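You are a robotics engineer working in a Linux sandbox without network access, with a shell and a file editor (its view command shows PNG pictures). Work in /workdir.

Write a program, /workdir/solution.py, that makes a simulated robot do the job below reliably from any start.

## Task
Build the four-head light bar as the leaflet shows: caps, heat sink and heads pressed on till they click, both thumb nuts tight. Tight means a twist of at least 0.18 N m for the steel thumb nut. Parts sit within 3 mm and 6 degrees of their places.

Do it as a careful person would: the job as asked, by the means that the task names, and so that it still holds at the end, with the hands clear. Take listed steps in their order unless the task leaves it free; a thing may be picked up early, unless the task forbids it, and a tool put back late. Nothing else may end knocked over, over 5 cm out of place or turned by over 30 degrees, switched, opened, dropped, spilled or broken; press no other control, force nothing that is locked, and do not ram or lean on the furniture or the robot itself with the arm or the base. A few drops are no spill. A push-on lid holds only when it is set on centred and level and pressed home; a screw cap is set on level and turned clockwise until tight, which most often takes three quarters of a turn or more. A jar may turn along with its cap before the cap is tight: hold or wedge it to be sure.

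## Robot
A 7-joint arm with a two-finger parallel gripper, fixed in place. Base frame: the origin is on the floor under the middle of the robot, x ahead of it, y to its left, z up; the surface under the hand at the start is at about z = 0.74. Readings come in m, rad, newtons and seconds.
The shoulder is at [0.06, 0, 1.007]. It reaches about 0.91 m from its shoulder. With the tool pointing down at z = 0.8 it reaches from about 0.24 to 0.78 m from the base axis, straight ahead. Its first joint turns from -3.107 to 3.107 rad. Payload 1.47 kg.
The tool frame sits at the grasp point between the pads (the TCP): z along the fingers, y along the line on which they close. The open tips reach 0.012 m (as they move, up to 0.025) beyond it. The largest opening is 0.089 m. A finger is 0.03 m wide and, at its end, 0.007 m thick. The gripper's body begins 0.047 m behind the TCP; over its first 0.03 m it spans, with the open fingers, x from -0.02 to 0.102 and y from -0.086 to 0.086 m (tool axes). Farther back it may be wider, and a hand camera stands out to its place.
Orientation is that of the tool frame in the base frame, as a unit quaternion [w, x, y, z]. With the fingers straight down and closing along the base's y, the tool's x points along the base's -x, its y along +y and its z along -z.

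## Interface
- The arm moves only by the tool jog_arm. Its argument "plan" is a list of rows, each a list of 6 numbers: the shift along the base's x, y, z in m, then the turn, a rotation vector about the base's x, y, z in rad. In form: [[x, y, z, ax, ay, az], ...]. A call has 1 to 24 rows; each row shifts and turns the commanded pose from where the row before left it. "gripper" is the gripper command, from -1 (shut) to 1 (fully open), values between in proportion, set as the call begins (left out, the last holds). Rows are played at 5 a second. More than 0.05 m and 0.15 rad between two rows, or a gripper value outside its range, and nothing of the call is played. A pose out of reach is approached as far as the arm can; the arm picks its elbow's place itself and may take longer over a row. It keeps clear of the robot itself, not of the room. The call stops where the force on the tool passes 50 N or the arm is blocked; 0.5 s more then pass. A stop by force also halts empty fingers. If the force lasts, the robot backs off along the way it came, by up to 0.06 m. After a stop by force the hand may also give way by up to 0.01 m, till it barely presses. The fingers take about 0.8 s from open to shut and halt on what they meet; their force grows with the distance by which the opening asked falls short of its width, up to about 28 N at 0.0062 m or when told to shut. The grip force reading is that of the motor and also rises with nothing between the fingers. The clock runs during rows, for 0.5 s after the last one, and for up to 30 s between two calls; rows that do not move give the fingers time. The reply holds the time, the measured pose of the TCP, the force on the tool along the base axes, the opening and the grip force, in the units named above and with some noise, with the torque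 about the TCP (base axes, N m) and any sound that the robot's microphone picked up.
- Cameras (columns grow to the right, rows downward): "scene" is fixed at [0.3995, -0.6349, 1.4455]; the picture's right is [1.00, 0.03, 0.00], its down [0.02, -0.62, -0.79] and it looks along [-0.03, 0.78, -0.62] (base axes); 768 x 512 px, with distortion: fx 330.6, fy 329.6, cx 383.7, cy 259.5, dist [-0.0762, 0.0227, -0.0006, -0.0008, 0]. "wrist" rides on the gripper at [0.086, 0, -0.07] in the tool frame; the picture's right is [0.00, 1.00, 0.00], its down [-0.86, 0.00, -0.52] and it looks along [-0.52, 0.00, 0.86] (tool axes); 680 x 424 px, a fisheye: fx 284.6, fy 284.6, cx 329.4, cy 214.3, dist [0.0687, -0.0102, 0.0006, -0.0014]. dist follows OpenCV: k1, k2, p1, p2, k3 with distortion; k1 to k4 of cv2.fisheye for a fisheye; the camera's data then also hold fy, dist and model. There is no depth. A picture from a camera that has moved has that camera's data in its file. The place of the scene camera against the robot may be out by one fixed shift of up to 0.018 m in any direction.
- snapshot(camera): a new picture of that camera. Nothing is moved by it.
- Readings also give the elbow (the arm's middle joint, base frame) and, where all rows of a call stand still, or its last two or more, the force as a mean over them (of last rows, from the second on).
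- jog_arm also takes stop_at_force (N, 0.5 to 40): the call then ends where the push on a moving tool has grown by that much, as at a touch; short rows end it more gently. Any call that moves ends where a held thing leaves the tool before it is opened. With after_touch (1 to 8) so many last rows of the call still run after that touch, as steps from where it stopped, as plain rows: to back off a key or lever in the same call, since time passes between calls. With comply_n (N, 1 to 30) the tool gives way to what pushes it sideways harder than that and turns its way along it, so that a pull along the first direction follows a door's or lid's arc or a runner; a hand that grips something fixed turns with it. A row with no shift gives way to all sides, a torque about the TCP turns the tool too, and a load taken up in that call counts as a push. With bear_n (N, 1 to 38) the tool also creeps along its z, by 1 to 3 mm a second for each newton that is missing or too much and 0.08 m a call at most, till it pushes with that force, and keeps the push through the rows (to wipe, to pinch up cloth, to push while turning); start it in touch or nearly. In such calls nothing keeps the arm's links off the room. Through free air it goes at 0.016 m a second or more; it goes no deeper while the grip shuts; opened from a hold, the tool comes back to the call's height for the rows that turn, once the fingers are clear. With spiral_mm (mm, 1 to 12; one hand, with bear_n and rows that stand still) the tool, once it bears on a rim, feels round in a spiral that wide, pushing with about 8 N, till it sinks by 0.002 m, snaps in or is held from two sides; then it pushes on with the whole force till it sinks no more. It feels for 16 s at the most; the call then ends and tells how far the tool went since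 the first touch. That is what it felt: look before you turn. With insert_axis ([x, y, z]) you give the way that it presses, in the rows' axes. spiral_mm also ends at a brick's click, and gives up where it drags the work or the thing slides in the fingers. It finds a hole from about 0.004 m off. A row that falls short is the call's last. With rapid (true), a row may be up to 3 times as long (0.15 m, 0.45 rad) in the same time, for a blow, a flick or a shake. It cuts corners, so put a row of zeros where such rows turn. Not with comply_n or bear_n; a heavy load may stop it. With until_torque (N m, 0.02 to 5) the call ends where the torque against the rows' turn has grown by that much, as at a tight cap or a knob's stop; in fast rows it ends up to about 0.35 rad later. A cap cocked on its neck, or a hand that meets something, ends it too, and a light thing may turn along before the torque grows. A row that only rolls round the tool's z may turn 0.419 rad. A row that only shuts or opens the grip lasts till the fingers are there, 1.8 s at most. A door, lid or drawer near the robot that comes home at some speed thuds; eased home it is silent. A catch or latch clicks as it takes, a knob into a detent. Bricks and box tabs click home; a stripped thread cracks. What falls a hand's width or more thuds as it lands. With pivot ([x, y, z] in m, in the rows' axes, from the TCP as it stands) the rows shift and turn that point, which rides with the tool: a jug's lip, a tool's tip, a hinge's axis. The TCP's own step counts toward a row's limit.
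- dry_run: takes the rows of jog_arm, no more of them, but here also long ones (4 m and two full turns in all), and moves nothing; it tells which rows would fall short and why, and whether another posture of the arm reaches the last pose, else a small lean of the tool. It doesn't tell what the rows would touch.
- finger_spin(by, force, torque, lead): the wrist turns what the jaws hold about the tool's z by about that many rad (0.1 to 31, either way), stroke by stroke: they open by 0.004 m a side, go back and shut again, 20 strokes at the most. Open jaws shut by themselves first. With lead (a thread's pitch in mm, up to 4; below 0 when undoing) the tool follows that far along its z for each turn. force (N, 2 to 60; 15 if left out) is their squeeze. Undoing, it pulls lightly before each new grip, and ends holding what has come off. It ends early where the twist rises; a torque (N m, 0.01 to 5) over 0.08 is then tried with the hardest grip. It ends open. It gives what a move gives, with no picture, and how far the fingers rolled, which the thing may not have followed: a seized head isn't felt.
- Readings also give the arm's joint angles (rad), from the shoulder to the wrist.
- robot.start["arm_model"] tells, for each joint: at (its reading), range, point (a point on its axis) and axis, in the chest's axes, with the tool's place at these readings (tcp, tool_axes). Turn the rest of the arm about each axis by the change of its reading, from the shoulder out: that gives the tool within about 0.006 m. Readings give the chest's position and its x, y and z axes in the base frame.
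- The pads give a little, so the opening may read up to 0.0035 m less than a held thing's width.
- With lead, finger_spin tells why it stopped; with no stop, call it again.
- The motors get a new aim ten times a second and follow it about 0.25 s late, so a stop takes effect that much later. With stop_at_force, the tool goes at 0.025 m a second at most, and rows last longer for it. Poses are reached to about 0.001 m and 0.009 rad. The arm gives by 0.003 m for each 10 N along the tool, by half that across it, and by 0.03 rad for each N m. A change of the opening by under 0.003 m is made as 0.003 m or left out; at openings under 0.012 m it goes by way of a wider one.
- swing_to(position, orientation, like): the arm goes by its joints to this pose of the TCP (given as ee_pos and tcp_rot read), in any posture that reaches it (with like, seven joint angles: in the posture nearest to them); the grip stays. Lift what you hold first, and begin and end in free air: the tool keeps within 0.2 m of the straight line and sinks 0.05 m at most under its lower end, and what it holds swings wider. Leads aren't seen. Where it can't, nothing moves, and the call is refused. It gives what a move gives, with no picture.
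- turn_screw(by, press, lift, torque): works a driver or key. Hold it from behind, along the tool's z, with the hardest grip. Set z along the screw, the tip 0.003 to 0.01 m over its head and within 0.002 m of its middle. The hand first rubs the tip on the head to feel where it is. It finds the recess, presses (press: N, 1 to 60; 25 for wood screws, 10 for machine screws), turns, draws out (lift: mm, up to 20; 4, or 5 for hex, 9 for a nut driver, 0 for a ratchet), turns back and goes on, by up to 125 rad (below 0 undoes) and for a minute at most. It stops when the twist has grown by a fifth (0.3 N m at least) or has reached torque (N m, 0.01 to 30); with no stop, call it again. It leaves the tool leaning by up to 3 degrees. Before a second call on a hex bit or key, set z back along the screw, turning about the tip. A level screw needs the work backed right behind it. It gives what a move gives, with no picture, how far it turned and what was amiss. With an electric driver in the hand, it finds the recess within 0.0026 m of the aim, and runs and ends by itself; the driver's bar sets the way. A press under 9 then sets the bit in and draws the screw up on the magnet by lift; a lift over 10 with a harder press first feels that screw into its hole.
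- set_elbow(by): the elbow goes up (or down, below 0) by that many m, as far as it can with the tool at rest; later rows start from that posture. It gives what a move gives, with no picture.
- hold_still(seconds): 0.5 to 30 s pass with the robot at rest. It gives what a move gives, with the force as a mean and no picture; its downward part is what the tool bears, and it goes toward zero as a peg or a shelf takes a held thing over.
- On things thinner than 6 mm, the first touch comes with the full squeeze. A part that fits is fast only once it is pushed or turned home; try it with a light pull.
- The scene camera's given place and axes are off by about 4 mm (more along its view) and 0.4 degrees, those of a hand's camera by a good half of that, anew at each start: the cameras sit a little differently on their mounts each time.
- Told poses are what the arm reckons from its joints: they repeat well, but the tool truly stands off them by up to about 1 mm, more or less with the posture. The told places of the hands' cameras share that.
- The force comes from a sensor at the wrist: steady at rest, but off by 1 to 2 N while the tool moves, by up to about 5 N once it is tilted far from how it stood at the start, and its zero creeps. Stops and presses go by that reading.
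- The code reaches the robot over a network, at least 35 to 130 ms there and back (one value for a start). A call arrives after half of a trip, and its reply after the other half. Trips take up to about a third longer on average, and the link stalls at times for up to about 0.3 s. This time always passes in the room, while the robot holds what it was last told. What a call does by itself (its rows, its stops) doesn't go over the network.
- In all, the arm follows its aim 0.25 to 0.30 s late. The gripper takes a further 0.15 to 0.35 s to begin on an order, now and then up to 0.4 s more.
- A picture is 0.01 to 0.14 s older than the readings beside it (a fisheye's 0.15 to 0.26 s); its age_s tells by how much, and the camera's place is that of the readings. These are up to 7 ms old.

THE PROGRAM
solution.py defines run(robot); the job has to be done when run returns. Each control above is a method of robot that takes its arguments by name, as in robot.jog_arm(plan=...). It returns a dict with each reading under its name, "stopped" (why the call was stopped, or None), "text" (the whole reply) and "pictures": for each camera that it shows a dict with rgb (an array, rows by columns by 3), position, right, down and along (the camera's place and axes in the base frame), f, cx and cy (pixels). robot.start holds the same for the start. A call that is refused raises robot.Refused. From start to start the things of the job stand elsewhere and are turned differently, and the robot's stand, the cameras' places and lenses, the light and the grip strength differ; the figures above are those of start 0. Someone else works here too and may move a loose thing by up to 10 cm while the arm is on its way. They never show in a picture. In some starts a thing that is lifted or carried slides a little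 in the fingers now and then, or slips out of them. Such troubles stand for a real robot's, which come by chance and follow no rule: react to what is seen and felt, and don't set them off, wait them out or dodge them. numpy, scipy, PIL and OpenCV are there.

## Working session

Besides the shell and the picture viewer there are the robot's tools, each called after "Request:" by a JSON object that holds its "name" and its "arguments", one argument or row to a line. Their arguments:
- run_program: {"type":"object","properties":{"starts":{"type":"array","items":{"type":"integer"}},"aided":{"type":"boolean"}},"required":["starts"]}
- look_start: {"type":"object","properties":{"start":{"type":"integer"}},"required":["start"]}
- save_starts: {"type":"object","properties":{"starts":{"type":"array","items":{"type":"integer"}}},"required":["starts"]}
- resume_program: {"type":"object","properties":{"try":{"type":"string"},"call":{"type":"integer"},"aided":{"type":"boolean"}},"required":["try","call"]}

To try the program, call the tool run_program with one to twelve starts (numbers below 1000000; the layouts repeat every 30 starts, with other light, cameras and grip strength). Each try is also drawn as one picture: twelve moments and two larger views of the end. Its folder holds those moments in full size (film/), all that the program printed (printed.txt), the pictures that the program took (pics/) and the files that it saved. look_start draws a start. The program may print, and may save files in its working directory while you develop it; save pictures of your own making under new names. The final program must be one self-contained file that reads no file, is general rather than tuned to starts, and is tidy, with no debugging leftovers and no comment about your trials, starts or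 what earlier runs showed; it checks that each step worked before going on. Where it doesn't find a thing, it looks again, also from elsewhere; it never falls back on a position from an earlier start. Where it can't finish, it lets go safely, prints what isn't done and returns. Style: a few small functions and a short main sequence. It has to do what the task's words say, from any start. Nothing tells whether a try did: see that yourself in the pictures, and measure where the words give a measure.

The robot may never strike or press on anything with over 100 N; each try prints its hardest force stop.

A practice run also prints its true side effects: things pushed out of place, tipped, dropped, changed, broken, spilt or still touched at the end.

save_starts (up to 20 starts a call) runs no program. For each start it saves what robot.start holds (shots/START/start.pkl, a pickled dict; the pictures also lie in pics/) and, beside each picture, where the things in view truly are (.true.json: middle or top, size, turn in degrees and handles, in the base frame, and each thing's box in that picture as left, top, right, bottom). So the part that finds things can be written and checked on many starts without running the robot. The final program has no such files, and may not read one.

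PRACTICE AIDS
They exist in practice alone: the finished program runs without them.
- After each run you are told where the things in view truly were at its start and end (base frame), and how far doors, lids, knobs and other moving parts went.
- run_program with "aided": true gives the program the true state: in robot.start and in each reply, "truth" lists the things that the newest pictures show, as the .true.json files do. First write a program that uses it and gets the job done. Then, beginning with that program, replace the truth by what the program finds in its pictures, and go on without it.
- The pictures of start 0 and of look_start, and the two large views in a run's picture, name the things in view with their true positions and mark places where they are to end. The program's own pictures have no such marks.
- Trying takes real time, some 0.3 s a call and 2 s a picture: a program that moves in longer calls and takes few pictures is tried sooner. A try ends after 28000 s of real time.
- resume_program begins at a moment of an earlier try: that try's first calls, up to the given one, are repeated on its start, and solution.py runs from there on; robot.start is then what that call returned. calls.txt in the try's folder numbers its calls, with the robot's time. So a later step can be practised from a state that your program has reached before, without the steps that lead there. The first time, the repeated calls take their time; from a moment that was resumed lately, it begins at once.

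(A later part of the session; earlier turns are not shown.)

```bash
cd /workdir; ls; ls src tmp; wc -l src/*; cat tmp/build.sh; cat src/a_geom.py src/b_view.py
```

```text
pics
runs
shots
solution.py
src
start0
tmp
src:
a_geom.py
b_view.py
c_arm.py
d_models.py
e_find.py
f_plan.py

tmp:
bars.pkl
base.py
build.sh
cal21.pkl
cam.py
d0.py
d1.py
d2.py
d3.py
d4.py
d5.py
d6.py
d7.py
dims.pkl
dims.py
found30.pkl
found32.pkl
found35.pkl
found37.pkl
found38.pkl
found41.pkl
found42.pkl
found45.pkl
found47.pkl
found54.pkl
found58.pkl
found59.pkl
l.png
l0.png
l1.png
l2.png
l3.png
l4.png
l5.png
lib.py
m1.py
m_parts.py
m_phys.py
m_scene0.png
m_scene1.png
m_survey.py
m_wrist0.png
m_wrist1.png
mont.py
o1.txt
o2.txt
p1.py
p2.py
pfit.py
show.sh
state16.pkl
sv30.pkl
sv32.pkl
sv35.pkl
sv37.pkl
sv38.pkl
sv41.pkl
sv42.pkl
sv45.pkl
sv47.pkl
sv54.pkl
sv58.pkl
sv59.pkl
t1.py
t2.py
t3.py
t4.py
t5.py
t6.py
tab.py
tri1.py
v1.py
v2.py
   92 src/a_geom.py
  164 src/b_view.py
  188 src/c_arm.py
  196 src/d_models.py
  209 src/e_find.py
  164 src/f_plan.py
 1013 total
#!/bin/bash
# usage: build.sh main_file
cat /workdir/src/[a-y]_*.py "$@" > /workdir/solution.py
import itertools
import math
from dataclasses import dataclass, field
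from functools import cached_property, lru_cache

import cv2
import numpy as np
from scipy import ndimage
from scipy.spatial.transform import Rotation

MM = 0.001
TURN = 2 * math.pi
UP = np.array([0.0, 0.0, 1.0])
FINGERS_DOWN = np.diag([-1.0, 1.0, -1.0, 1.0])


class Trouble(Exception):
    """A step did not work out."""


# ---------------------------------------------------------------- geometry

def pose(xyz=(0, 0, 0), turn=(0, 0, 0)):
    """A 4x4 pose from a place and a rotation vector."""
    T = np.eye(4)
    T[:3, :3] = cv2.Rodrigues(np.array(turn, float))[0]
    T[:3, 3] = xyz
    return T


def upright(xyz, yaw):
    return pose(xyz, (0, 0, yaw))


def shifted(T, shift):
    return pose(shift) @ T


def turned_about(point, turn):
    return pose(point, turn) @ pose(-np.asarray(point))


def inverse(T):
    return np.linalg.inv(T)


def apply(T, points):
    return np.asarray(points) @ T[:3, :3].T + T[:3, 3]


def yaw_of(T):
    return math.atan2(T[1, 0], T[0, 0])


def lean_of(T):
    return math.acos(min(1.0, abs(T[2, 2])))


def turn_between(A, B):
    return Rotation.from_matrix(B[:3, :3] @ A[:3, :3].T).as_rotvec()


def wrap(angle, period=TURN):
    return (angle + period / 2) % period - period / 2


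def norm(v):
    return float(np.linalg.norm(v))


def apart(a, b):
    """The level distance between two points."""
    return math.hypot(a[0] - b[0], a[1] - b[1])


def prism(corners, z0, z1):
    """The vertices, in m, of an upright convex prism that is given in mm."""
    return MM * np.array([(x, y, z) for z in sorted({z0, z1}) for x, y in corners], float)


def cylinder(diameter, z0, z1, x=0.0, y=0.0, sides=32):
    angles = np.arange(sides) * TURN / sides
    return prism(diameter / 2 * np.c_[np.cos(angles), np.sin(angles)] + (x, y), z0, z1)


def box(length, width, z0, z1, x=0.0, y=0.0, bevel=0.0):
    a, b = length / 2, width / 2
    corners = {(sx * (a - dx) + x, sy * (b - dy) + y)
               for sx in (-1, 1) for sy in (-1, 1) for dx, dy in ((bevel, 0), (0, bevel))}
    return prism(sorted(corners), z0, z1)


# ---------------------------------------------------------------- pictures

class View:
    """A picture from the wrist's fisheye camera, with the pose that it was taken from."""

    def __init__(self, picture, mount=np.eye(4), in_front=()):
        self.told = np.eye(4)
        self.told[:3] = np.c_[picture["right"], picture["down"], picture["along"],
                              picture["position"]]
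        self.focal = np.array([picture["f"], picture["fy"]])
        self.middle = np.array([picture["cx"], picture["cy"]])
        self.dist = picture["dist"]
        self.rgb = picture["rgb"]
        self.size = np.array(self.rgb.shape[1::-1])
        self.remount(mount)
        self.free = self.lit_area() & ~self.mask_of(in_front, grow=4)

    def remount(self, mount):
        self.pose = self.told @ mount
        self.eye = self.pose[:3, 3]

    def lit_area(self):
        u, v = np.meshgrid(*[np.arange(n) for n in self.size])
        inside = (np.minimum(u, v) > 2) & (u < self.size[0] - 3) & (v < self.size[1] - 3)
        return inside & (np.hypot(u - self.size[0] / 2, v - self.size[1] / 2) < 0.46 * self.size[0])

    def stretch(self, angle):
        k, a2 = self.dist, angle * angle
        return 1 + a2 * (k[0] + a2 * (k[1] + a2 * (k[2] + a2 * k[3])))

    def project(self, points):
        local = (points - self.eye) @ self.pose[:3, :3]
        off = np.hypot(local[..., 0], local[..., 1]) + 1e-12
        angle = np.minimum(np.arctan2(off, local[..., 2]), 1.6)
        return local[..., :2] * (angle * self.stretch(angle) / off)[..., None] * self.focal + self.middle

    def clarity(self, points):
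        """Greater for points that are seen from near by and from straight above."""
        rel = self.eye - points
        square = (rel * rel).sum(-1)
        return np.maximum(rel[..., 2], 0) ** 4 / square ** 3

    @cached_property
    def channels(self):
        r, g, b = cv2.split(cv2.GaussianBlur(self.rgb.astype(np.float32), (0, 0), 0.7))
        return dict(bright=(r + g + b) / 3, dark=-(r + g + b) / 3, blue=1.5 * (b - r), brown=r - b,
                    red=r - g, grey=r + b - 2 * g)

    @cached_property
    def stuff(self):
        """Images from 0 to 1 of what is wood, and of what is neither wood nor the green bench."""
        level = np.log(cv2.GaussianBlur(self.rgb.astype(np.float32), (0, 0), 0.7) + 12)
        tint = level[..., 1:2] - level[..., ::2]
        green = self.free & (tint.sum(-1) > 0.35) & (tint.min(-1) > 0) & (level[..., 1] > 4)
        if green.sum() < 500:
            return dict.fromkeys(("wood", "part"), np.full(green.shape, np.nan))
        bench = np.median(tint[green], 0)
        wood = np.clip(((tint - bench) @ (-1, 1) - 0.3) / 0.2, 0, 1)
        other_tint = (np.linalg.norm(tint - bench, axis=-1) / norm(bench) - 0.3) / 0.4
        darker = (np.median(level[..., 1][green]) - level[..., 1] - 0.6) / 0.3
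        return dict(wood=wood, part=np.clip(np.maximum(other_tint, darker), 0, 1) * (1 - wood))

    def sample(self, image, pixels):
        return ndimage.map_coordinates(image, [pixels[..., 1], pixels[..., 0]], order=1,
                                       output=np.float32)

    def sees(self, points):
        return self.sample(self.free.view(np.uint8), self.project(points)) > 0.99

    def outline(self, solid, step=2.0):
        """Points on a convex solid's silhouette, their pixels and outward directions there."""
        rel = solid - self.eye
        axes = FINGERS_DOWN[:3, :3] if rel[:, 2].max() < -0.02 else self.pose[:3, :3]
        local = rel @ axes
        flat = (local[:, :2] / np.maximum(local[:, 2:], 1e-3)).astype(np.float32)
        ring = solid[cv2.convexHull(flat, returnPoints=False)[:, 0]]
        ring = np.vstack([ring, ring[:1]])
        run = np.r_[0, np.cumsum(np.linalg.norm(np.diff(self.project(ring), axis=0), axis=1))]
        marks = np.linspace(0, run[-1], int(np.clip(run[-1] / step, 12, 300)), endpoint=False)
        points = np.stack([np.interp(marks, run, ring[:, i]) for i in range(3)], 1)
        pixels = self.project(points)
        along = np.roll(pixels, -1, 0) - np.roll(pixels, 1, 0)
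        outward = along[:, ::-1] * (1, -1) / (np.linalg.norm(along, axis=1, keepdims=True) + 1e-9)
        return points, pixels, outward

    def paint(self, outlines, grow=0):
        mask = np.zeros(self.size[::-1], np.uint8)
        for pixels in outlines:
            cv2.fillPoly(mask, [np.round(pixels * 8).astype(np.int32)], 1, shift=3)
        if grow:
            mask = cv2.dilate(mask, np.ones((2 * grow + 1,) * 2, np.uint8))
        return mask > 0

    def mask_of(self, solids, grow=0):
        return self.paint([self.outline(solid)[1] for solid in solids], grow)


@dataclass
class Patch:
    """Convex solids whose common outline is stronger in one colour channel than what surrounds it."""
    channel: str
    solids: list
    hidden_by: list = field(default_factory=list)
    weight: float = 1.0


@dataclass
class Edges:
    """Points of a model's outline, in its frame, with the pixels at which a picture shows them."""
    view: View
    points: np.ndarray
    pixels: np.ndarray
    outward: np.ndarray
    strength: np.ndarray
    weight: np.ndarray
    bloom: np.ndarray

    def misses(self, T, bloom=0.0):
        shown = self.view.project(apply(T, self.points))
        return ((shown - self.pixels) * self.outward).sum(1) + bloom * self.bloom


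def strongest_step(view, image, pixels, outward, reach):
    """Where the image falls most steeply along each outward direction, and how clearly."""
    steps = np.arange(-reach - 1, reach + 1.01, 0.5)
    values = view.sample(image, pixels[:, None] + steps[:, None] * outward[:, None])
    fall = values[:, :-2] - values[:, 2:]
    steps = steps[1:-1]
    best = (fall * np.exp(-0.5 * (steps / reach) ** 2))[:, 1:-1].argmax(1) + 1
    before, peak, after = (fall[np.arange(len(best)), best + i] for i in (-1, 0, 1))
    bend = np.minimum(before - 2 * peak + after, -1e-3)
    offset = steps[best] + 0.5 * np.clip(0.5 * (before - after) / bend, -2, 2)
    return pixels + offset[:, None] * outward, np.clip((peak - 3) / 9, 0, 1)


def find_edges(view, patches, T, reach, hidden):
    rows = []
    for patch in patches:
        outlines = [view.outline(apply(T, solid)) for solid in patch.solids]
        points, pixels, outward = (np.concatenate(part) for part in zip(*outlines))
        closed = hidden | view.mask_of([apply(T, s) for s in patch.hidden_by], grow=2)
        covered = closed | view.paint([o[1] for o in outlines])
        keep = view.sample((~closed).view(np.uint8), pixels) > 0.99
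        keep &= view.sample((~covered).view(np.uint8), pixels + 2.5 * outward) > 0.5
        found, strength = strongest_step(view, view.channels[patch.channel], pixels[keep],
                                         outward[keep], reach)
        bloom = {"bright": 1.0, "dark": -1.0}.get(patch.channel, 0.0)
        rows.append((apply(inverse(T), points[keep]), found, outward[keep], strength,
                     np.full(len(found), patch.weight), np.full(len(found), bloom)))
    return Edges(view, *(np.concatenate(part) for part in zip(*rows)))


def solve(misses, weights, spread, scale):
    """Robust least squares for small corrections, each expected within its spread of zero."""
    x = np.zeros(len(spread))
    base = misses(x)
    slopes = np.stack([(misses(1e-3 * s * e) - base) / 1e-3
                       for s, e in zip(spread, np.eye(len(x)))], 1)
    for _ in range(8):
        weight = weights / (1 + ((base + slopes @ x) / scale) ** 2) ** 2
        x = np.linalg.solve(slopes.T * weight @ slopes + np.eye(len(x)), -slopes.T * weight @ base)
    return x * spread
```

```bash
cd /workdir; cat src/c_arm.py src/d_models.py
```

```text
# ---------------------------------------------------------------- the arm

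MAX_GAP = 0.089
STILL = [0.0] * 6
# Width, thickness and the stretch from the tip, in mm, of the pieces of a finger and its links.
FINGER = ((30, 7.5, 0, 6), (30, 15.3, 6, 41), (31, 20, 41, 46), (31, 26, 46, 52), (31, 42, 52, 100))
FINGER_AS_SEEN = ((31, 7.5, 0, 14), (31, 13, 12, 42), (26, 24, 42, 54), (24, 42, 54, 95))
PALM = [box(58, 104, -77, -47, x=9), box(76, 104, -170, -77), box(84, 84, -290, -170),
        box(80, 44, -125, -47, x=62)]
PALM_AS_SEEN = [box(44, 104, -60, -47), box(76, 104, -80, -60)]


def tip_depth(gap):
    """How far the finger tips reach beyond the TCP at this opening."""
    return math.sqrt(0.055 ** 2 - (gap / 2 - 0.009) ** 2) - 0.030


def fingers(pieces, gap, play=0.0):
    """Boxes round the fingers in the tool frame, over all that they sweep if they open by play."""
    tip, half, play = tip_depth(gap) / MM, gap / 2 / MM, play / MM
    return [box(wide, thick + play, tip - high, tip - low, y=side * (half + (thick + play) / 2))
            for side in (-1, 1) for wide, thick, low, high in pieces]


def skin(solid, spacing=0.0045):
    """Points all over the faces of the box round a solid."""
    low, high = solid.min(0), solid.max(0)
    axes = [np.linspace(a, b, math.ceil((b - a) / spacing) + 1) for a, b in zip(low, high)]
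    points = np.stack(np.meshgrid(*axes), -1).reshape(-1, 3)
    return points[((points == low) | (points == high)).any(1)]


@lru_cache(maxsize=32)
def hand_points(gap, play=0.0):
    return np.vstack([skin(s) for s in fingers(FINGER, gap, play)] + [skin(s, 0.008) for s in PALM])


def pointing_down(xyz, yaw, lean=0.0):
    """A tool pose with the camera on the side that yaw gives, the fingers leaning toward it."""
    return upright(xyz, yaw + math.pi) @ FINGERS_DOWN @ pose(turn=(0, lean, 0))


class Arm:
    """The robot's readings and its moves, by poses instead of rows."""

    def __init__(self, robot):
        self.robot = robot
        self.model = robot.start["arm_model"]
        self.chest = np.array(robot.start["chest position"])
        self.shoulder = self.chest + self.model["point"][1]
        self.mount = np.eye(4)
        self.clicks = 0
        self.read(robot.start)
        self.camera = inverse(self.tool) @ self.view(robot.start).told

    def read(self, reply):
        w, x, y, z = reply["tcp_rot"]
        self.tool = pose(reply["ee_pos"], Rotation.from_quat([x, y, z, w]).as_rotvec())
        self.joints = np.array(reply["joint angles"])
        self.gap = reply["finger_gap"]
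        self.clicks += str(reply.get("heard")).count("snap")
        return reply

    @property
    def tcp(self):
        return self.tool[:3, 3]

    def forward(self, joints):
        """The tool's pose at these joint angles, and a point on each joint's axis with that axis."""
        T, lines = np.eye(4), []
        for angle, at, point, axis in zip(joints, *(self.model[k] for k in ("at", "point", "axis"))):
            point, axis = self.chest + point, np.array(axis)
            lines.append((apply(T, point), T[:3, :3] @ axis))
            T = T @ turned_about(point, axis * (angle - at))
        home = pose(self.chest + self.model["tcp"])
        home[:3, :3] = np.transpose(self.model["tool_axes"])
        return T @ home, *np.transpose(lines, (1, 0, 2))

    def forearm(self, joints):
        """Points under the links from the elbow to the hand."""
        elbow, _, wrist, flange = self.forward(joints)[1][3:]
        spine = np.vstack([np.linspace(elbow, wrist, 16), np.linspace(wrist, flange, 6)])
        return (spine[:, None] + np.vstack([cylinder(90, -25, -25, sides=12), cylinder(40, -48, -48, sides=6)])).reshape(-1, 3)

    def polar(self, T):
        """Bearing and distance from the shoulder's axis, height, lean and roll of a tool pose."""
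        x, y, _ = T[:3, 3] - self.shoulder
        bearing = math.atan2(y, x)
        local = upright((0, 0, 0), -bearing) @ T
        axis = np.cross(-UP, local[:3, 2])
        lean = axis * lean_of(T) / max(norm(axis), 1e-9)
        roll = yaw_of(pose(turn=-lean) @ local)
        return np.array([bearing, math.hypot(x, y), T[2, 3], lean[0], lean[1], roll])

    def from_polar(self, bearing, distance, z, lean_x=0.0, lean_y=0.0, roll=0.0):
        return (upright(self.shoulder * (1, 1, 0), bearing) @ pose((distance, 0, z), (lean_x, lean_y, 0))
                @ pointing_down((0, 0, 0), roll))

    def posture(self, T):
        """Joint angles with the elbow up that reach T with some reserve, or None."""
        if not 0.25 < norm(apply(T, (0, 0, -0.27)) - self.shoulder) < 0.82:
            return None
        bearing, *_, roll = self.polar(T)
        joints, free = np.array([bearing, 0.5, 0, 1.5, 0, 1.0, -roll]), [0, 1, 3, 4, 5, 6]
        for _ in range(20):
            now, points, axes = self.forward(joints)
            miss = np.r_[T[:3, 3] - now[:3, 3], turn_between(now, T)]
            if norm(miss) < 5e-4:
                low, high = np.transpose(self.model["range"])
                fits = np.all((joints > low + 0.15) & (joints < high - 0.15))
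                return joints if fits and joints[3] > 0.68 else None
            J = np.c_[np.cross(axes, now[:3, 3] - points), axes][free].T
            joints[free] += np.clip(np.linalg.solve(J.T @ J + 1e-4 * np.eye(6), J.T @ miss), -0.4, 0.4)
        return None

    def jog(self, rows, gap=None, **options):
        """Play the rows. Gives the reason if they were stopped."""
        if gap is not None:
            options["gripper"] = float(np.clip(2 * gap / MAX_GAP - 1, -1, 1))
        for first in range(0, len(rows), 24):
            plan = [[float(v) for v in row] for row in rows[first:first + 24]]
            stopped = self.read(self.robot.jog_arm(plan=plan, **options))["stopped"]
            if stopped:
                return stopped
        return None

    def follow(self, path, step, **options):
        """Move along path(0..1), easing in and out."""
        def rows(count):
            poses = [path(0.5 * t + 0.25 - 0.25 * math.cos(math.pi * t))
                     for t in np.linspace(0, 1, count + 1)]
            return np.array([np.r_[b[:3, 3] - a[:3, 3], turn_between(a, b)]
                             for a, b in zip(poses, poses[1:])])
        probe = 16 * rows(16)
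        need = max(np.linalg.norm(probe[:, :3], axis=1).max() / step,
                   np.linalg.norm(probe[:, 3:], axis=1).max() / 0.14)
        return self.jog(rows(math.ceil(need + 1e-6)), **options)

    def line_to(self, goal, step=0.03, **options):
        start = self.tool
        shift, turn = goal[:3, 3] - start[:3, 3], turn_between(start, goal)
        return self.follow(lambda t: shifted(turned_about(start[:3, 3], t * turn) @ start, t * shift),
                           step, **options)

    def rise(self, height, step=0.03, **options):
        return self.line_to(shifted(self.tool, height * UP), step, **options)

    def sink(self, depth, force, step=0.002):
        """Go straight down till the push has grown by force."""
        count = max(1, math.ceil(depth / step))
        return self.jog([[0, 0, -depth / count, 0, 0, 0]] * count, stop_at_force=force)

    def roll(self, angle, **options):
        count = math.ceil(abs(angle) / 0.41 + 1e-6)
        return self.jog([[0, 0, 0, 0, 0, angle / count]] * count, **options)

    def swing_to(self, goal):
        """Go to the goal by the joints, or else round the shoulder."""
        x, y, z, w = Rotation.from_matrix(goal[:3, :3]).as_quat()
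        joints = self.posture(goal)
        if joints is None:
            raise Trouble("a place is out of reach")
        try:
            stopped = self.read(self.robot.swing_to(position=goal[:3, 3].tolist(), orientation=[w, x, y, z],
                                                    like=joints.tolist()))["stopped"]
        except self.robot.Refused:
            start, end = self.polar(self.tool), self.polar(goal)
            stopped = self.follow(lambda t: self.from_polar(*(start + t * (end - start))), 0.04)
        if stopped and norm(self.tcp - goal[:3, 3]) > 0.01:
            raise Trouble(f"the arm was stopped on its way: {stopped}")

    def set_gap(self, gap):
        self.jog([STILL], gap=gap)

    def aimed_at(self, target, yaw, lean, distance):
        """The tool pose that has the target in the middle of the picture."""
        T = pointing_down((0, 0, 0), yaw, lean)
        return shifted(T, target - apply(T @ self.camera, (0, 0, distance)))

    def view(self, reply):
        hand = fingers(FINGER_AS_SEEN, self.gap) + PALM_AS_SEEN
        return View(reply["pictures"]["wrist"], self.mount, [apply(self.tool, s) for s in hand])

    def look(self, gap=None):
        self.jog([STILL], gap=gap)
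        return self.view(self.robot.snapshot(camera="wrist"))


# ---------------------------------------------------------------- the kit
# Sizes are in mm. A part's frame has its origin under its middle. The bar's x runs along it and
# its y toward its back.

@dataclass(frozen=True)
class Grip:
    """Ways to hold a part. The yaw is the side that the hand's camera is on."""
    width: float
    tip: float                  # the fingers' lowest corner over the part's foot
    yaws: tuple
    leans: tuple = (0,)
    shifts: tuple = (0,)        # of the fingers toward the camera's side
    skews: tuple = (0,)         # turns by which closing fingers bring the part square to them
    play: float = 7             # room for each finger as it comes down
    corner: float = 12          # how far toward their lower corner leaning fingers hold it

    def pose(self, yaw, lean=0.0, shift=0.0):
        """The tool's pose in the part's frame."""
        along = min(self.corner, 40 * abs(lean))
        height = self.tip + (15 - along) * abs(math.sin(lean))
        return (upright((0, 0, 0), yaw) @ pointing_down((MM * shift, 0, MM * height), 0, lean)
                @ pose((MM * along * np.sign(lean), 0, -tip_depth(self.width * MM))))

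    @property
    def points(self):
        return hand_points(self.width * MM, self.play * MM)

    @property
    def open_gap(self):
        return (self.width + 2 * self.play) * MM


@dataclass
class Rest:
    """A way in which a part lies on the bench, and the flat shapes that it then shows from above."""
    face: list
    period: float               # the turn after which it looks the same; 0 if it is round
    pose: np.ndarray = field(default_factory=pose)
    stuff: str = "part"


@dataclass
class Seat:
    """Where parts of a kind go on the bar, with the heights of their foot on the way in."""
    places: list
    rim: float                  # it touches nothing above this
    entered: float              # it is in its guides below this
    home: float
    press: tuple = None         # the opening with which finger tips press on it, and its height there
    yaw: float = 0.0
    clicks: bool = False


@dataclass(eq=False)
class Kind:
    name: str
    solids: list
    look: list
    rests: list
    seat: Seat = None
    grips: list = ()            # in which it can be fitted, the best first
    other_grips: list = ()      # in which it can be put somewhere handier
    reaches: tuple = (5, 3, 2)  # how many pixels away its edges are sought, round by round

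    @property
    def period(self):
        return self.rests[0].period


@dataclass(eq=False)
class Thing:
    kind: Kind
    pose: np.ndarray

    @property
    def solids(self):
        return [apply(self.pose, solid) for solid in self.kind.solids]

    @property
    def middle(self):
        return apply(self.pose, self.kind.solids[0].mean(0))


def solids_of(things):
    return [solid for thing in things for solid in thing.solids]


def turns(count, first=0.0):
    return tuple(first + TURN * i / count for i in range(count))


BENCH_Z = 0.74
PLATE_TOP, BLOCK_TOP, POST_TOP, STUD_TOP, SCREW_TOP = 40.0, 85.0, 104.5, 79.0, 102.0
POSTS = [(x, 0) for x in (-155.3, -51.8, 51.8, 155.3)]
BAYS = [(x, 0) for x in (-103.55, 103.55)]
STUDS = [(x, y) for x, _ in BAYS for y in (37.0, -37.0)]
SCREWS = [(x, 0) for x in (-208.0, 208.0)]
LEANS = (0, 0.15, -0.15, 0.3, -0.3, 0.45, -0.45, 0.6, 0.7, 0.8, 0.9, 1.0)
SKEWS = (0.3, -0.3, 0.55, -0.55)
ANY = turns(24)

POST_SOLIDS = [box(13.2, 13.2, PLATE_TOP, POST_TOP, *at, bevel=1) for at in POSTS]
DARK_SOLIDS = (POST_SOLIDS + [cylinder(29.2, PLATE_TOP, 45.8, *at) for at in POSTS]
               + [box(44.3, 100.6, PLATE_TOP, BLOCK_TOP, x, bevel=1.5) for x in (-212.5, 212.5)])
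FLANGE = [(sx * x, sy * y) for x, y in ((46, 8), (26, 22)) for sx in (-1, 1) for sy in (-1, 1)]
CONNECTORS = [box(8, 56, 1.6, 12.3, x) for x in (-21, 21)]
RED_BLOCK = box(18, 8, 1.6, 11.4, -8, 36)
CAPACITORS = box(22, 9, 1.6, 12, 9.5, -35)
FAN = box(38, 38, 52.5, 71.5)

BAR = Kind("bar",
           [box(470, 102, 0, PLATE_TOP), *DARK_SOLIDS,
            *[cylinder(3.5, PLATE_TOP, STUD_TOP, *at, sides=6) for at in STUDS],
            *[cylinder(6, BLOCK_TOP, SCREW_TOP, *at, sides=8) for at in SCREWS]],
           [Patch("dark", DARK_SOLIDS)], [])

STRIP = Kind("peg strip", [box(160, 36, 0, 6), box(126, 3, 6, 15)],
             [Patch("brown", [box(160, 36, 0, 6)])], [Rest([box(160, 36, 6, 6)], TURN / 2, stuff="wood")])

LEAFLET = Kind("leaflet", [box(420, 200 - 10 * i, 0, 22 + 17.3 * i, y=100 + 5 * i) for i in range(15)],
               [Patch("bright", [np.vstack([box(420, 0, 4.5, 4.5), box(420, 0, 261.7, 261.7, y=148.5)])])],
               [Rest([box(420, 140, 4, 4, y=70)], TURN)])

SLEEVE = Kind("sleeve", [cylinder(15, 0, 27.5)],
              [Patch("bright", [cylinder(14.9, 0, 27.4)]), Patch("dark", [cylinder(4, 27.4, 27.4)])],
              [Rest([cylinder(15, 27, 27)], 0),
               Rest([box(27.5, 15, 9, 9)], TURN / 2, pose((-0.01375, 0, 0.0075), (0, TURN / 4, 0)))],
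              Seat(STUDS, rim=79.5, entered=75, home=40, press=(7, 27.5)),
              [Grip(15, 13, ANY), Grip(15, 13, ANY, shifts=(0, 9, -9), play=3.5)],
              [Grip(15, 10, ANY, LEANS), Grip(15, 19, ANY, LEANS, play=4, corner=15),
               Grip(15, 5, turns(2), (-0.58, -0.66), play=4, corner=-8.5),
               Grip(15, 2, turns(2), (1.0,), play=4, corner=-5)])

MOTOR = Kind("motor", [box(42, 42, 0, 27.5), prism(FLANGE, 27.5, 30), cylinder(13, 30, 34.6)],
             [Patch("bright", [prism(FLANGE, 30, 30)]),
              Patch("dark", [cylinder(4.2, 30, 30, x) for x in (-37, 37)]
                    + [cylinder(5.3, 30.1, 30.1, x, y) for x in (-18, 18) for y in (-15, 15)])],
             [Rest([prism(FLANGE, 30, 30)], TURN / 2)],
             Seat(BAYS, rim=52, entered=47.5, home=40.2, press=(0, 34.6), yaw=TURN / 4),
             [Grip(44, 23, turns(2), play=6)],
             [Grip(44, 14, turns(2), LEANS), Grip(44, 14, turns(2), LEANS, skews=SKEWS, play=20),
              Grip(13, 29.5, ANY, LEANS, play=5, corner=15)])

CAP = Kind("cap", [cylinder(14, 0, 13.5)], [Patch("blue", [cylinder(13.7, 0, 11.9)])],
           [Rest([cylinder(14, 9, 9)], 0)],
           Seat(STUDS, rim=79.5, entered=75, home=70, press=(0, 13.5), clicks=True),
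           [Grip(14, 4, ANY), Grip(14, 4, ANY, shifts=(0, 9, -9), play=3.5)],
           [Grip(14, 2, ANY, LEANS, corner=14), Grip(14, 7, ANY, LEANS, play=3.5, corner=15)])

BOARD = Kind("board", [box(50, 88, 0, 1.6), box(30, 30, 1.6, 8), RED_BLOCK, CAPACITORS, *CONNECTORS],
             [Patch("red", [RED_BLOCK], weight=5),
              Patch("bright", CONNECTORS, [RED_BLOCK, CAPACITORS]),
              Patch("dark", [box(24.5, 24.5, 8, 8)], CONNECTORS),
              Patch("dark", [box(50, 87.6, 0, 1.6)], [RED_BLOCK, CAPACITORS, *CONNECTORS])],
             [Rest([box(50, 56, 8, 8), CAPACITORS], TURN)],
             Seat([(0, 0)], rim=56, entered=49.3, home=47.7, press=(0, 8)),
             [Grip(50, 3, (TURN / 4,), shifts=(-22,))],
             [Grip(50, 2.2, turns(2, TURN / 4), LEANS),
              Grip(50, 2.2, turns(2, TURN / 4), LEANS, skews=SKEWS, play=19),
              Grip(79.5, 2.8, turns(2), LEANS, play=4.5)])

SINK = Kind("heat sink", [box(24, 24, 0, 17.5)],
            [Patch("bright", [box(1.9, 1.9, 17.3, 17.3, 5.5 * i, 5.5 * j)
                              for i in range(-2, 3) for j in range(-2, 3)])],
            [Rest([box(24, 24, 8, 8)], TURN / 4)],
            Seat([(0, 0)], rim=56.5, entered=54.5, home=52, press=(0, 17.5), clicks=True),
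            [Grip(24, 10.5, turns(4)), Grip(24, 10.5, turns(4), shifts=(0, 8, -8), play=3.5)],
            [Grip(24, 2, turns(4), LEANS), Grip(24, 8, turns(4), LEANS, skews=SKEWS, play=9)], reaches=(3, 2, 2))

COVER = Kind("cover", [box(470, 111, 0, 52.5), FAN],
             [Patch("grey", [box(469.5, 110.8, 52.5, 52.5)]),
              Patch("dark", [cylinder(22.5, 52.5, 52.5, *at) for at in POSTS], [FAN]),
              Patch("bright", [box(2.1, 29.6, 71, 71, 5.2 * i - 13) for i in range(6)])],
             [Rest([box(470, 111, 52.5, 52.5)], TURN / 2)],
             Seat([(0, 0)], rim=87, entered=41, home=36.3, press=(0, 71.5)),
             [Grip(38, 55.5, turns(2, TURN / 4), (0, 0.1, 0.2, 0.3, 0.4, 0.5))])

NUT = Kind("thumb nut", [cylinder(26.5, 0, 14.7)],
           [Patch("bright", [cylinder(26.2, 14.7, 14.7)]), Patch("dark", [cylinder(6.1, 14.7, 14.7)])],
           [Rest([cylinder(26, 14.7, 14.7)], 0)],
           Seat(SCREWS, rim=102.5, entered=98.5, home=96),
           [Grip(25.5, 4, ANY), Grip(25.5, 4, ANY, shifts=(0, 8, -8), play=3.5)],
           [Grip(25.5, 2, ANY, LEANS, corner=14), Grip(25.5, 8, ANY, LEANS, play=3.5, corner=15)])

HEAD = Kind("head", [box(50, 50, 0, 44), cylinder(46, 44, 50)],
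            [Patch("dark", [box(49.6, 49.6, 0, 43.5, bevel=1), cylinder(46, 43.5, 47.5)]),
             Patch("bright", [cylinder(39.4, 46.4, 46.4)])],
            [Rest([box(50, 50, 43, 43)], TURN / 4)],
            Seat(POSTS, rim=105.5, entered=101, home=92.2, press=(38, 50), clicks=True),
            [Grip(50, 22, turns(4)), Grip(50, 22, turns(4), play=3.5)],
            [Grip(50, 18, turns(4), LEANS), Grip(50, 18, turns(4), LEANS, skews=SKEWS, play=18)])

PARTS = (SLEEVE, MOTOR, CAP, BOARD, SINK, COVER, NUT, HEAD)     # in the leaflet's order
SMALL_PARTS = [kind for kind in PARTS if kind is not COVER]
```

```bash
cd /workdir; cat src/e_find.py
```

```text
# ---------------------------------------------------------------- finding things

AREA = np.array([(-0.68, -0.26), (0.68, 0.46)])     # the part of the bench round the bar


def nudged(T, x, frame):
    """T shifted by x[:3] and turned by x[3:6], both in the given frame."""
    return frame @ pose(x[:3], x[3:6]) @ inverse(frame) @ T


def fit(views, look, T, spread, reaches, hidden_by=(), frame=None):
    """Move T till the model's outline lies on the pictures' edges. Also gives the share that does.

    spread tells how far T is likely to be off along and about the axes of frame (else level ones)."""
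    frame = pose(T[:3, 3]) if frame is None else frame
    spread = np.r_[np.maximum(spread, 1e-7), 0.3]
    hidden = [~view.free | view.mask_of(hidden_by, grow=3) for view in views]
    for reach in reaches:
        edges = [find_edges(view, look, T, reach, mask) for view, mask in zip(views, hidden)]
        strength = np.concatenate([e.strength for e in edges])
        if len(strength) < 12:
            return T, 0.0

        def misses(x):
            return np.concatenate([e.misses(nudged(T, x, frame), x[6]) for e in edges])

        x = solve(misses, strength, spread, max(0.8, reach / 2))
        share = np.average(strength * (np.abs(misses(x)) < 0.9), weights=np.concatenate([e.weight for e in edges]))
        T = nudged(T, x, frame)
    return T, share


def calibrate(views, bar, mount):
    """The bar's pose and the camera's true seat on the hand, from pictures of the bar."""
    spread = np.r_[[0.004] * 3, 1e-7, 1e-7, 0.01, [0.003] * 3, [0.005] * 3, 0.3]
    for reach in (8, 5, 3, 2, 2):
        edges = [find_edges(view, BAR.look, bar, reach, ~view.free) for view in views]

        def misses(x):
            for view in views:
                view.remount(mount @ pose(x[6:9], x[9:12]))
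            return np.concatenate([e.misses(nudged(bar, x, bar), x[12]) for e in edges])

        x = solve(misses, np.concatenate([e.strength for e in edges]), spread, max(0.8, reach / 2))
        misses(x)
        bar, mount = nudged(bar, x, bar), mount @ pose(x[6:9], x[9:12])
    return bar, mount


class Chart:
    """A level grid of square cells, on which pictures are laid out as seen from above."""

    def __init__(self, frame, area, cell):
        self.frame, self.low, self.cell = frame, np.array(area[0]), cell
        x, y = np.meshgrid(*[np.arange(a + 1.5 * cell, b, 4 * cell) for a, b in zip(*area)])
        self.nodes = apply(frame, np.stack([x, y, 0 * x], -1))

    def spread(self, values):
        return cv2.resize(values.astype(np.float32), None, fx=4, fy=4)

    def lay(self, view, image, height):
        """The image at that height over the chart, with NaN where the picture doesn't show it."""
        return cv2.remap(np.where(view.free, image, np.nan).astype(np.float32),
                         self.spread(view.project(self.nodes + height * UP)), None,
                         cv2.INTER_LINEAR, borderValue=np.nan)

    def filled(self, views, stuff, height):
        """From 0 to 1 for each cell: how well the pictures agree that something is at that height."""
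        seen = np.array([self.lay(view, view.stuff[stuff], height) for view in views])
        weight = np.isfinite(seen) * [self.spread(view.clarity(self.nodes + height * UP)) for view in views]
        weight /= weight.max(0) + 1e-9
        bare = 1 - np.nan_to_num(seen)
        usual = (bare * weight).sum(0) / (weight.sum(0) + 1e-9)
        most = np.maximum(usual, (bare * np.minimum(1, 4 * weight)).max(0))
        return (1 - (usual + most) / 2).astype(np.float32)

    def place(self, row, column, yaw=0.0):
        return self.frame @ upright([*(self.low + self.cell * np.array([column, row])), 0], yaw)

    def stencil(self, solids, yaw, radius):
        """The solids' footprints, turned by yaw, on a square of cells round their origin."""
        half = math.ceil(radius / self.cell)
        out = np.zeros((2 * half + 1,) * 2, np.uint8)
        for solid in solids:
            corners = apply(upright((0, 0, 0), yaw), solid)[:, :2] / self.cell + half
            cv2.fillConvexPoly(out, cv2.convexHull(np.round(corners * 16).astype(np.int32)), 1, shift=4)
        return out.astype(np.float32)


class Relief:
    """How high some solids, grown by a margin, stand over the bench, in cells of 1 mm."""
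    LOW, SHAPE = np.array([-0.85, -0.35]), (1000, 1700)

    def __init__(self, bar, solids, margin=0.0):
        self.to_bar = inverse(bar)
        self.heights = np.zeros(self.SHAPE, np.float32)
        for solid in sorted((apply(self.to_bar, s) for s in solids), key=lambda s: s[:, 2].max()):
            ring = cv2.convexHull(np.round((solid[:, :2] - self.LOW) / MM).astype(np.int32))
            top = float(solid[:, 2].max() + min(margin, 0.003))
            cv2.fillConvexPoly(self.heights, ring, top)
            cv2.polylines(self.heights, [ring], True, top, max(1, round(2 * margin / MM)))

    def headroom(self, points):
        """How far the points could sink before one of them meets something."""
        local = apply(self.to_bar, points)
        cells = np.clip(np.round((local[:, :2] - self.LOW) / MM).astype(int), 0, np.array(self.SHAPE[::-1]) - 1)
        return float((local[:, 2] - self.heights[cells[:, 1], cells[:, 0]]).min())

    def hides(self, point, eye):
        return self.headroom(np.linspace(point, eye, 100)) < 0


def spot_bar(view):
    """The bar's rough pose in an overview: a light plate with dark posts between dark blocks."""
    chart = Chart(upright((0, 0, BENCH_Z), 0), ((-0.2, -0.95), (1.15, 0.95)), 0.004)
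    light = np.nan_to_num(np.log(chart.lay(view, view.channels["bright"], 0.045) + 20), nan=4.3)
    found = []
    for yaw in np.radians(np.arange(-180, 0, 2.5)):
        plate, dark, near = (chart.stencil(solids, yaw, 0.27) for solids in (
            [box(380, 100, 0, 0)], DARK_SOLIDS, [box(500, 130, 0, 0)]))
        pattern = plate * (1 - dark) - 2 * dark
        score = cv2.filter2D(light, -1, near * (pattern - pattern.sum() / near.sum()))
        found.append((score.max(), chart.place(*np.unravel_index(score.argmax(), score.shape), yaw)))
    rough = max(found, key=lambda f: f[0])[1]
    return fit([view], BAR.look, rough, [0.01, 0.01, 0.003, 0, 0, 0.05], (8, 5, 3, 2))


def radius_of(solids):
    return max(np.linalg.norm(solid[:, :2], axis=1).max() for solid in solids)


def footprints(views, rest, bar, area):
    """Poses at which the pictures show this shape with bare bench round it, each with its score."""
    radius = radius_of(rest.face)
    chart = Chart(bar, area, 0.002 if radius < 0.06 else 0.004)
    filled = chart.filled(views, rest.stuff, rest.face[0][0, 2])
    best, best_yaw = np.zeros_like(filled), np.zeros_like(filled)
    for yaw in np.linspace(0, rest.period, int(rest.period * radius / chart.cell / 2) + 1, endpoint=False):
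        inside = chart.stencil(rest.face, yaw, radius + 3 * chart.cell)
        around = cv2.dilate(inside, cv2.getStructuringElement(cv2.MORPH_ELLIPSE, (5, 5))) - inside
        score = cv2.filter2D(filled, -1, inside / inside.sum() - around / around.sum())
        best_yaw[score > best] = yaw
        best = np.maximum(best, score)
    peaks = np.argwhere((best > 0.35) & (best == ndimage.maximum_filter(best, int(radius / chart.cell) | 1)))
    return [(best[r, c], chart.place(r, c, best_yaw[r, c])) for r, c in peaks]


def refit(thing, views, reaches):
    """The thing as these pictures show it on its support, and the share of its outline that is seen."""
    round_ = not thing.kind.period and lean_of(thing.pose) < 0.1
    turn = 0 if round_ else 0.003 / radius_of(thing.kind.solids)
    T, share = fit(views, thing.kind.look, thing.pose, [0.003, 0.003, 0, 0, 0, turn], reaches)
    return Thing(thing.kind, T), share


def overlap(a, b):
    """Whether the footprints of two things cover much of each other. Things may stand on the strip."""
    if (a.kind is STRIP) != (b.kind is STRIP):
        return False
    rings = [cv2.convexHull(np.vstack(t.solids)[:, :2].astype(np.float32) / np.float32(MM)) for t in (a, b)]
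    return cv2.intersectConvexConvex(*rings)[0] > 0.3 * min(map(cv2.contourArea, rings))


def supported(thing, known):
    """The thing lifted onto the strip if it stands within its outline."""
    for strip in (other for other in known if other.kind is STRIP):
        x, y, _ = apply(inverse(strip.pose), thing.middle)
        if abs(x) < 0.08 and abs(y) < 0.018:
            return Thing(thing.kind, shifted(thing.pose, 0.006 * UP))
    return thing


def guesses(views, kind, bar, area, known):
    """Things of this kind that may be in the area, each with how well the pictures bear it out."""
    relief = Relief(bar, solids_of(known))
    for rest in kind.rests:
        big, middle = radius_of(rest.face) > 0.06, rest.face[0].mean(0)
        ways = [pose()] + [turned_about(middle, math.pi * UP)] * (rest.period == TURN)
        for (score, T), way in itertools.product(footprints(views, rest, bar, area), ways):
            thing = supported(Thing(kind, T @ way @ rest.pose), known)
            top = apply(T, middle + 0.01 * UP)
            clear = [v for v in views if v.sees(top[None])[0] and not relief.hides(top, v.eye)]
            best = sorted(clear, key=lambda v: -v.clarity(top))[:5 if big else 3]
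            if best and best[0].clarity(top) > 2 and not any(overlap(thing, other) for other in known):
                thing, share = refit(thing, best, (8, 5, 3, 2) if big else kind.reaches)
                thing.q = (round(float(score), 2), round(float(share), 2))
                if share > 0.35 and score + share > 1.0:
                    yield score + share, thing


def detect(views, bar, area, known, groups=((COVER, LEAFLET, STRIP), SMALL_PARTS)):
    """The things that the pictures show in the area, beside the known ones."""
    found = []
    for kinds in groups:
        ranked = [guess for kind in kinds for guess in guesses(views, kind, bar, area, known + found)]
        for _, thing in sorted(ranked, key=lambda guess: -guess[0]):
            if not any(overlap(thing, other) for other in found):
                found.append(thing)
    return found


def bench_outline(views, bar):
    """A convex outline, in the base frame, round all of the bench that the pictures show bare."""
    chart = Chart(bar, AREA, 0.004)
    bare = chart.filled(views, "part", 0) + chart.filled(views, "wood", 0) < 0.2
    cells = cv2.convexHull(np.argwhere(ndimage.binary_opening(bare, iterations=3)).astype(np.int32))
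    return np.array([chart.place(*cell)[:2, 3] for cell in cells[:, 0]], np.float32)
```

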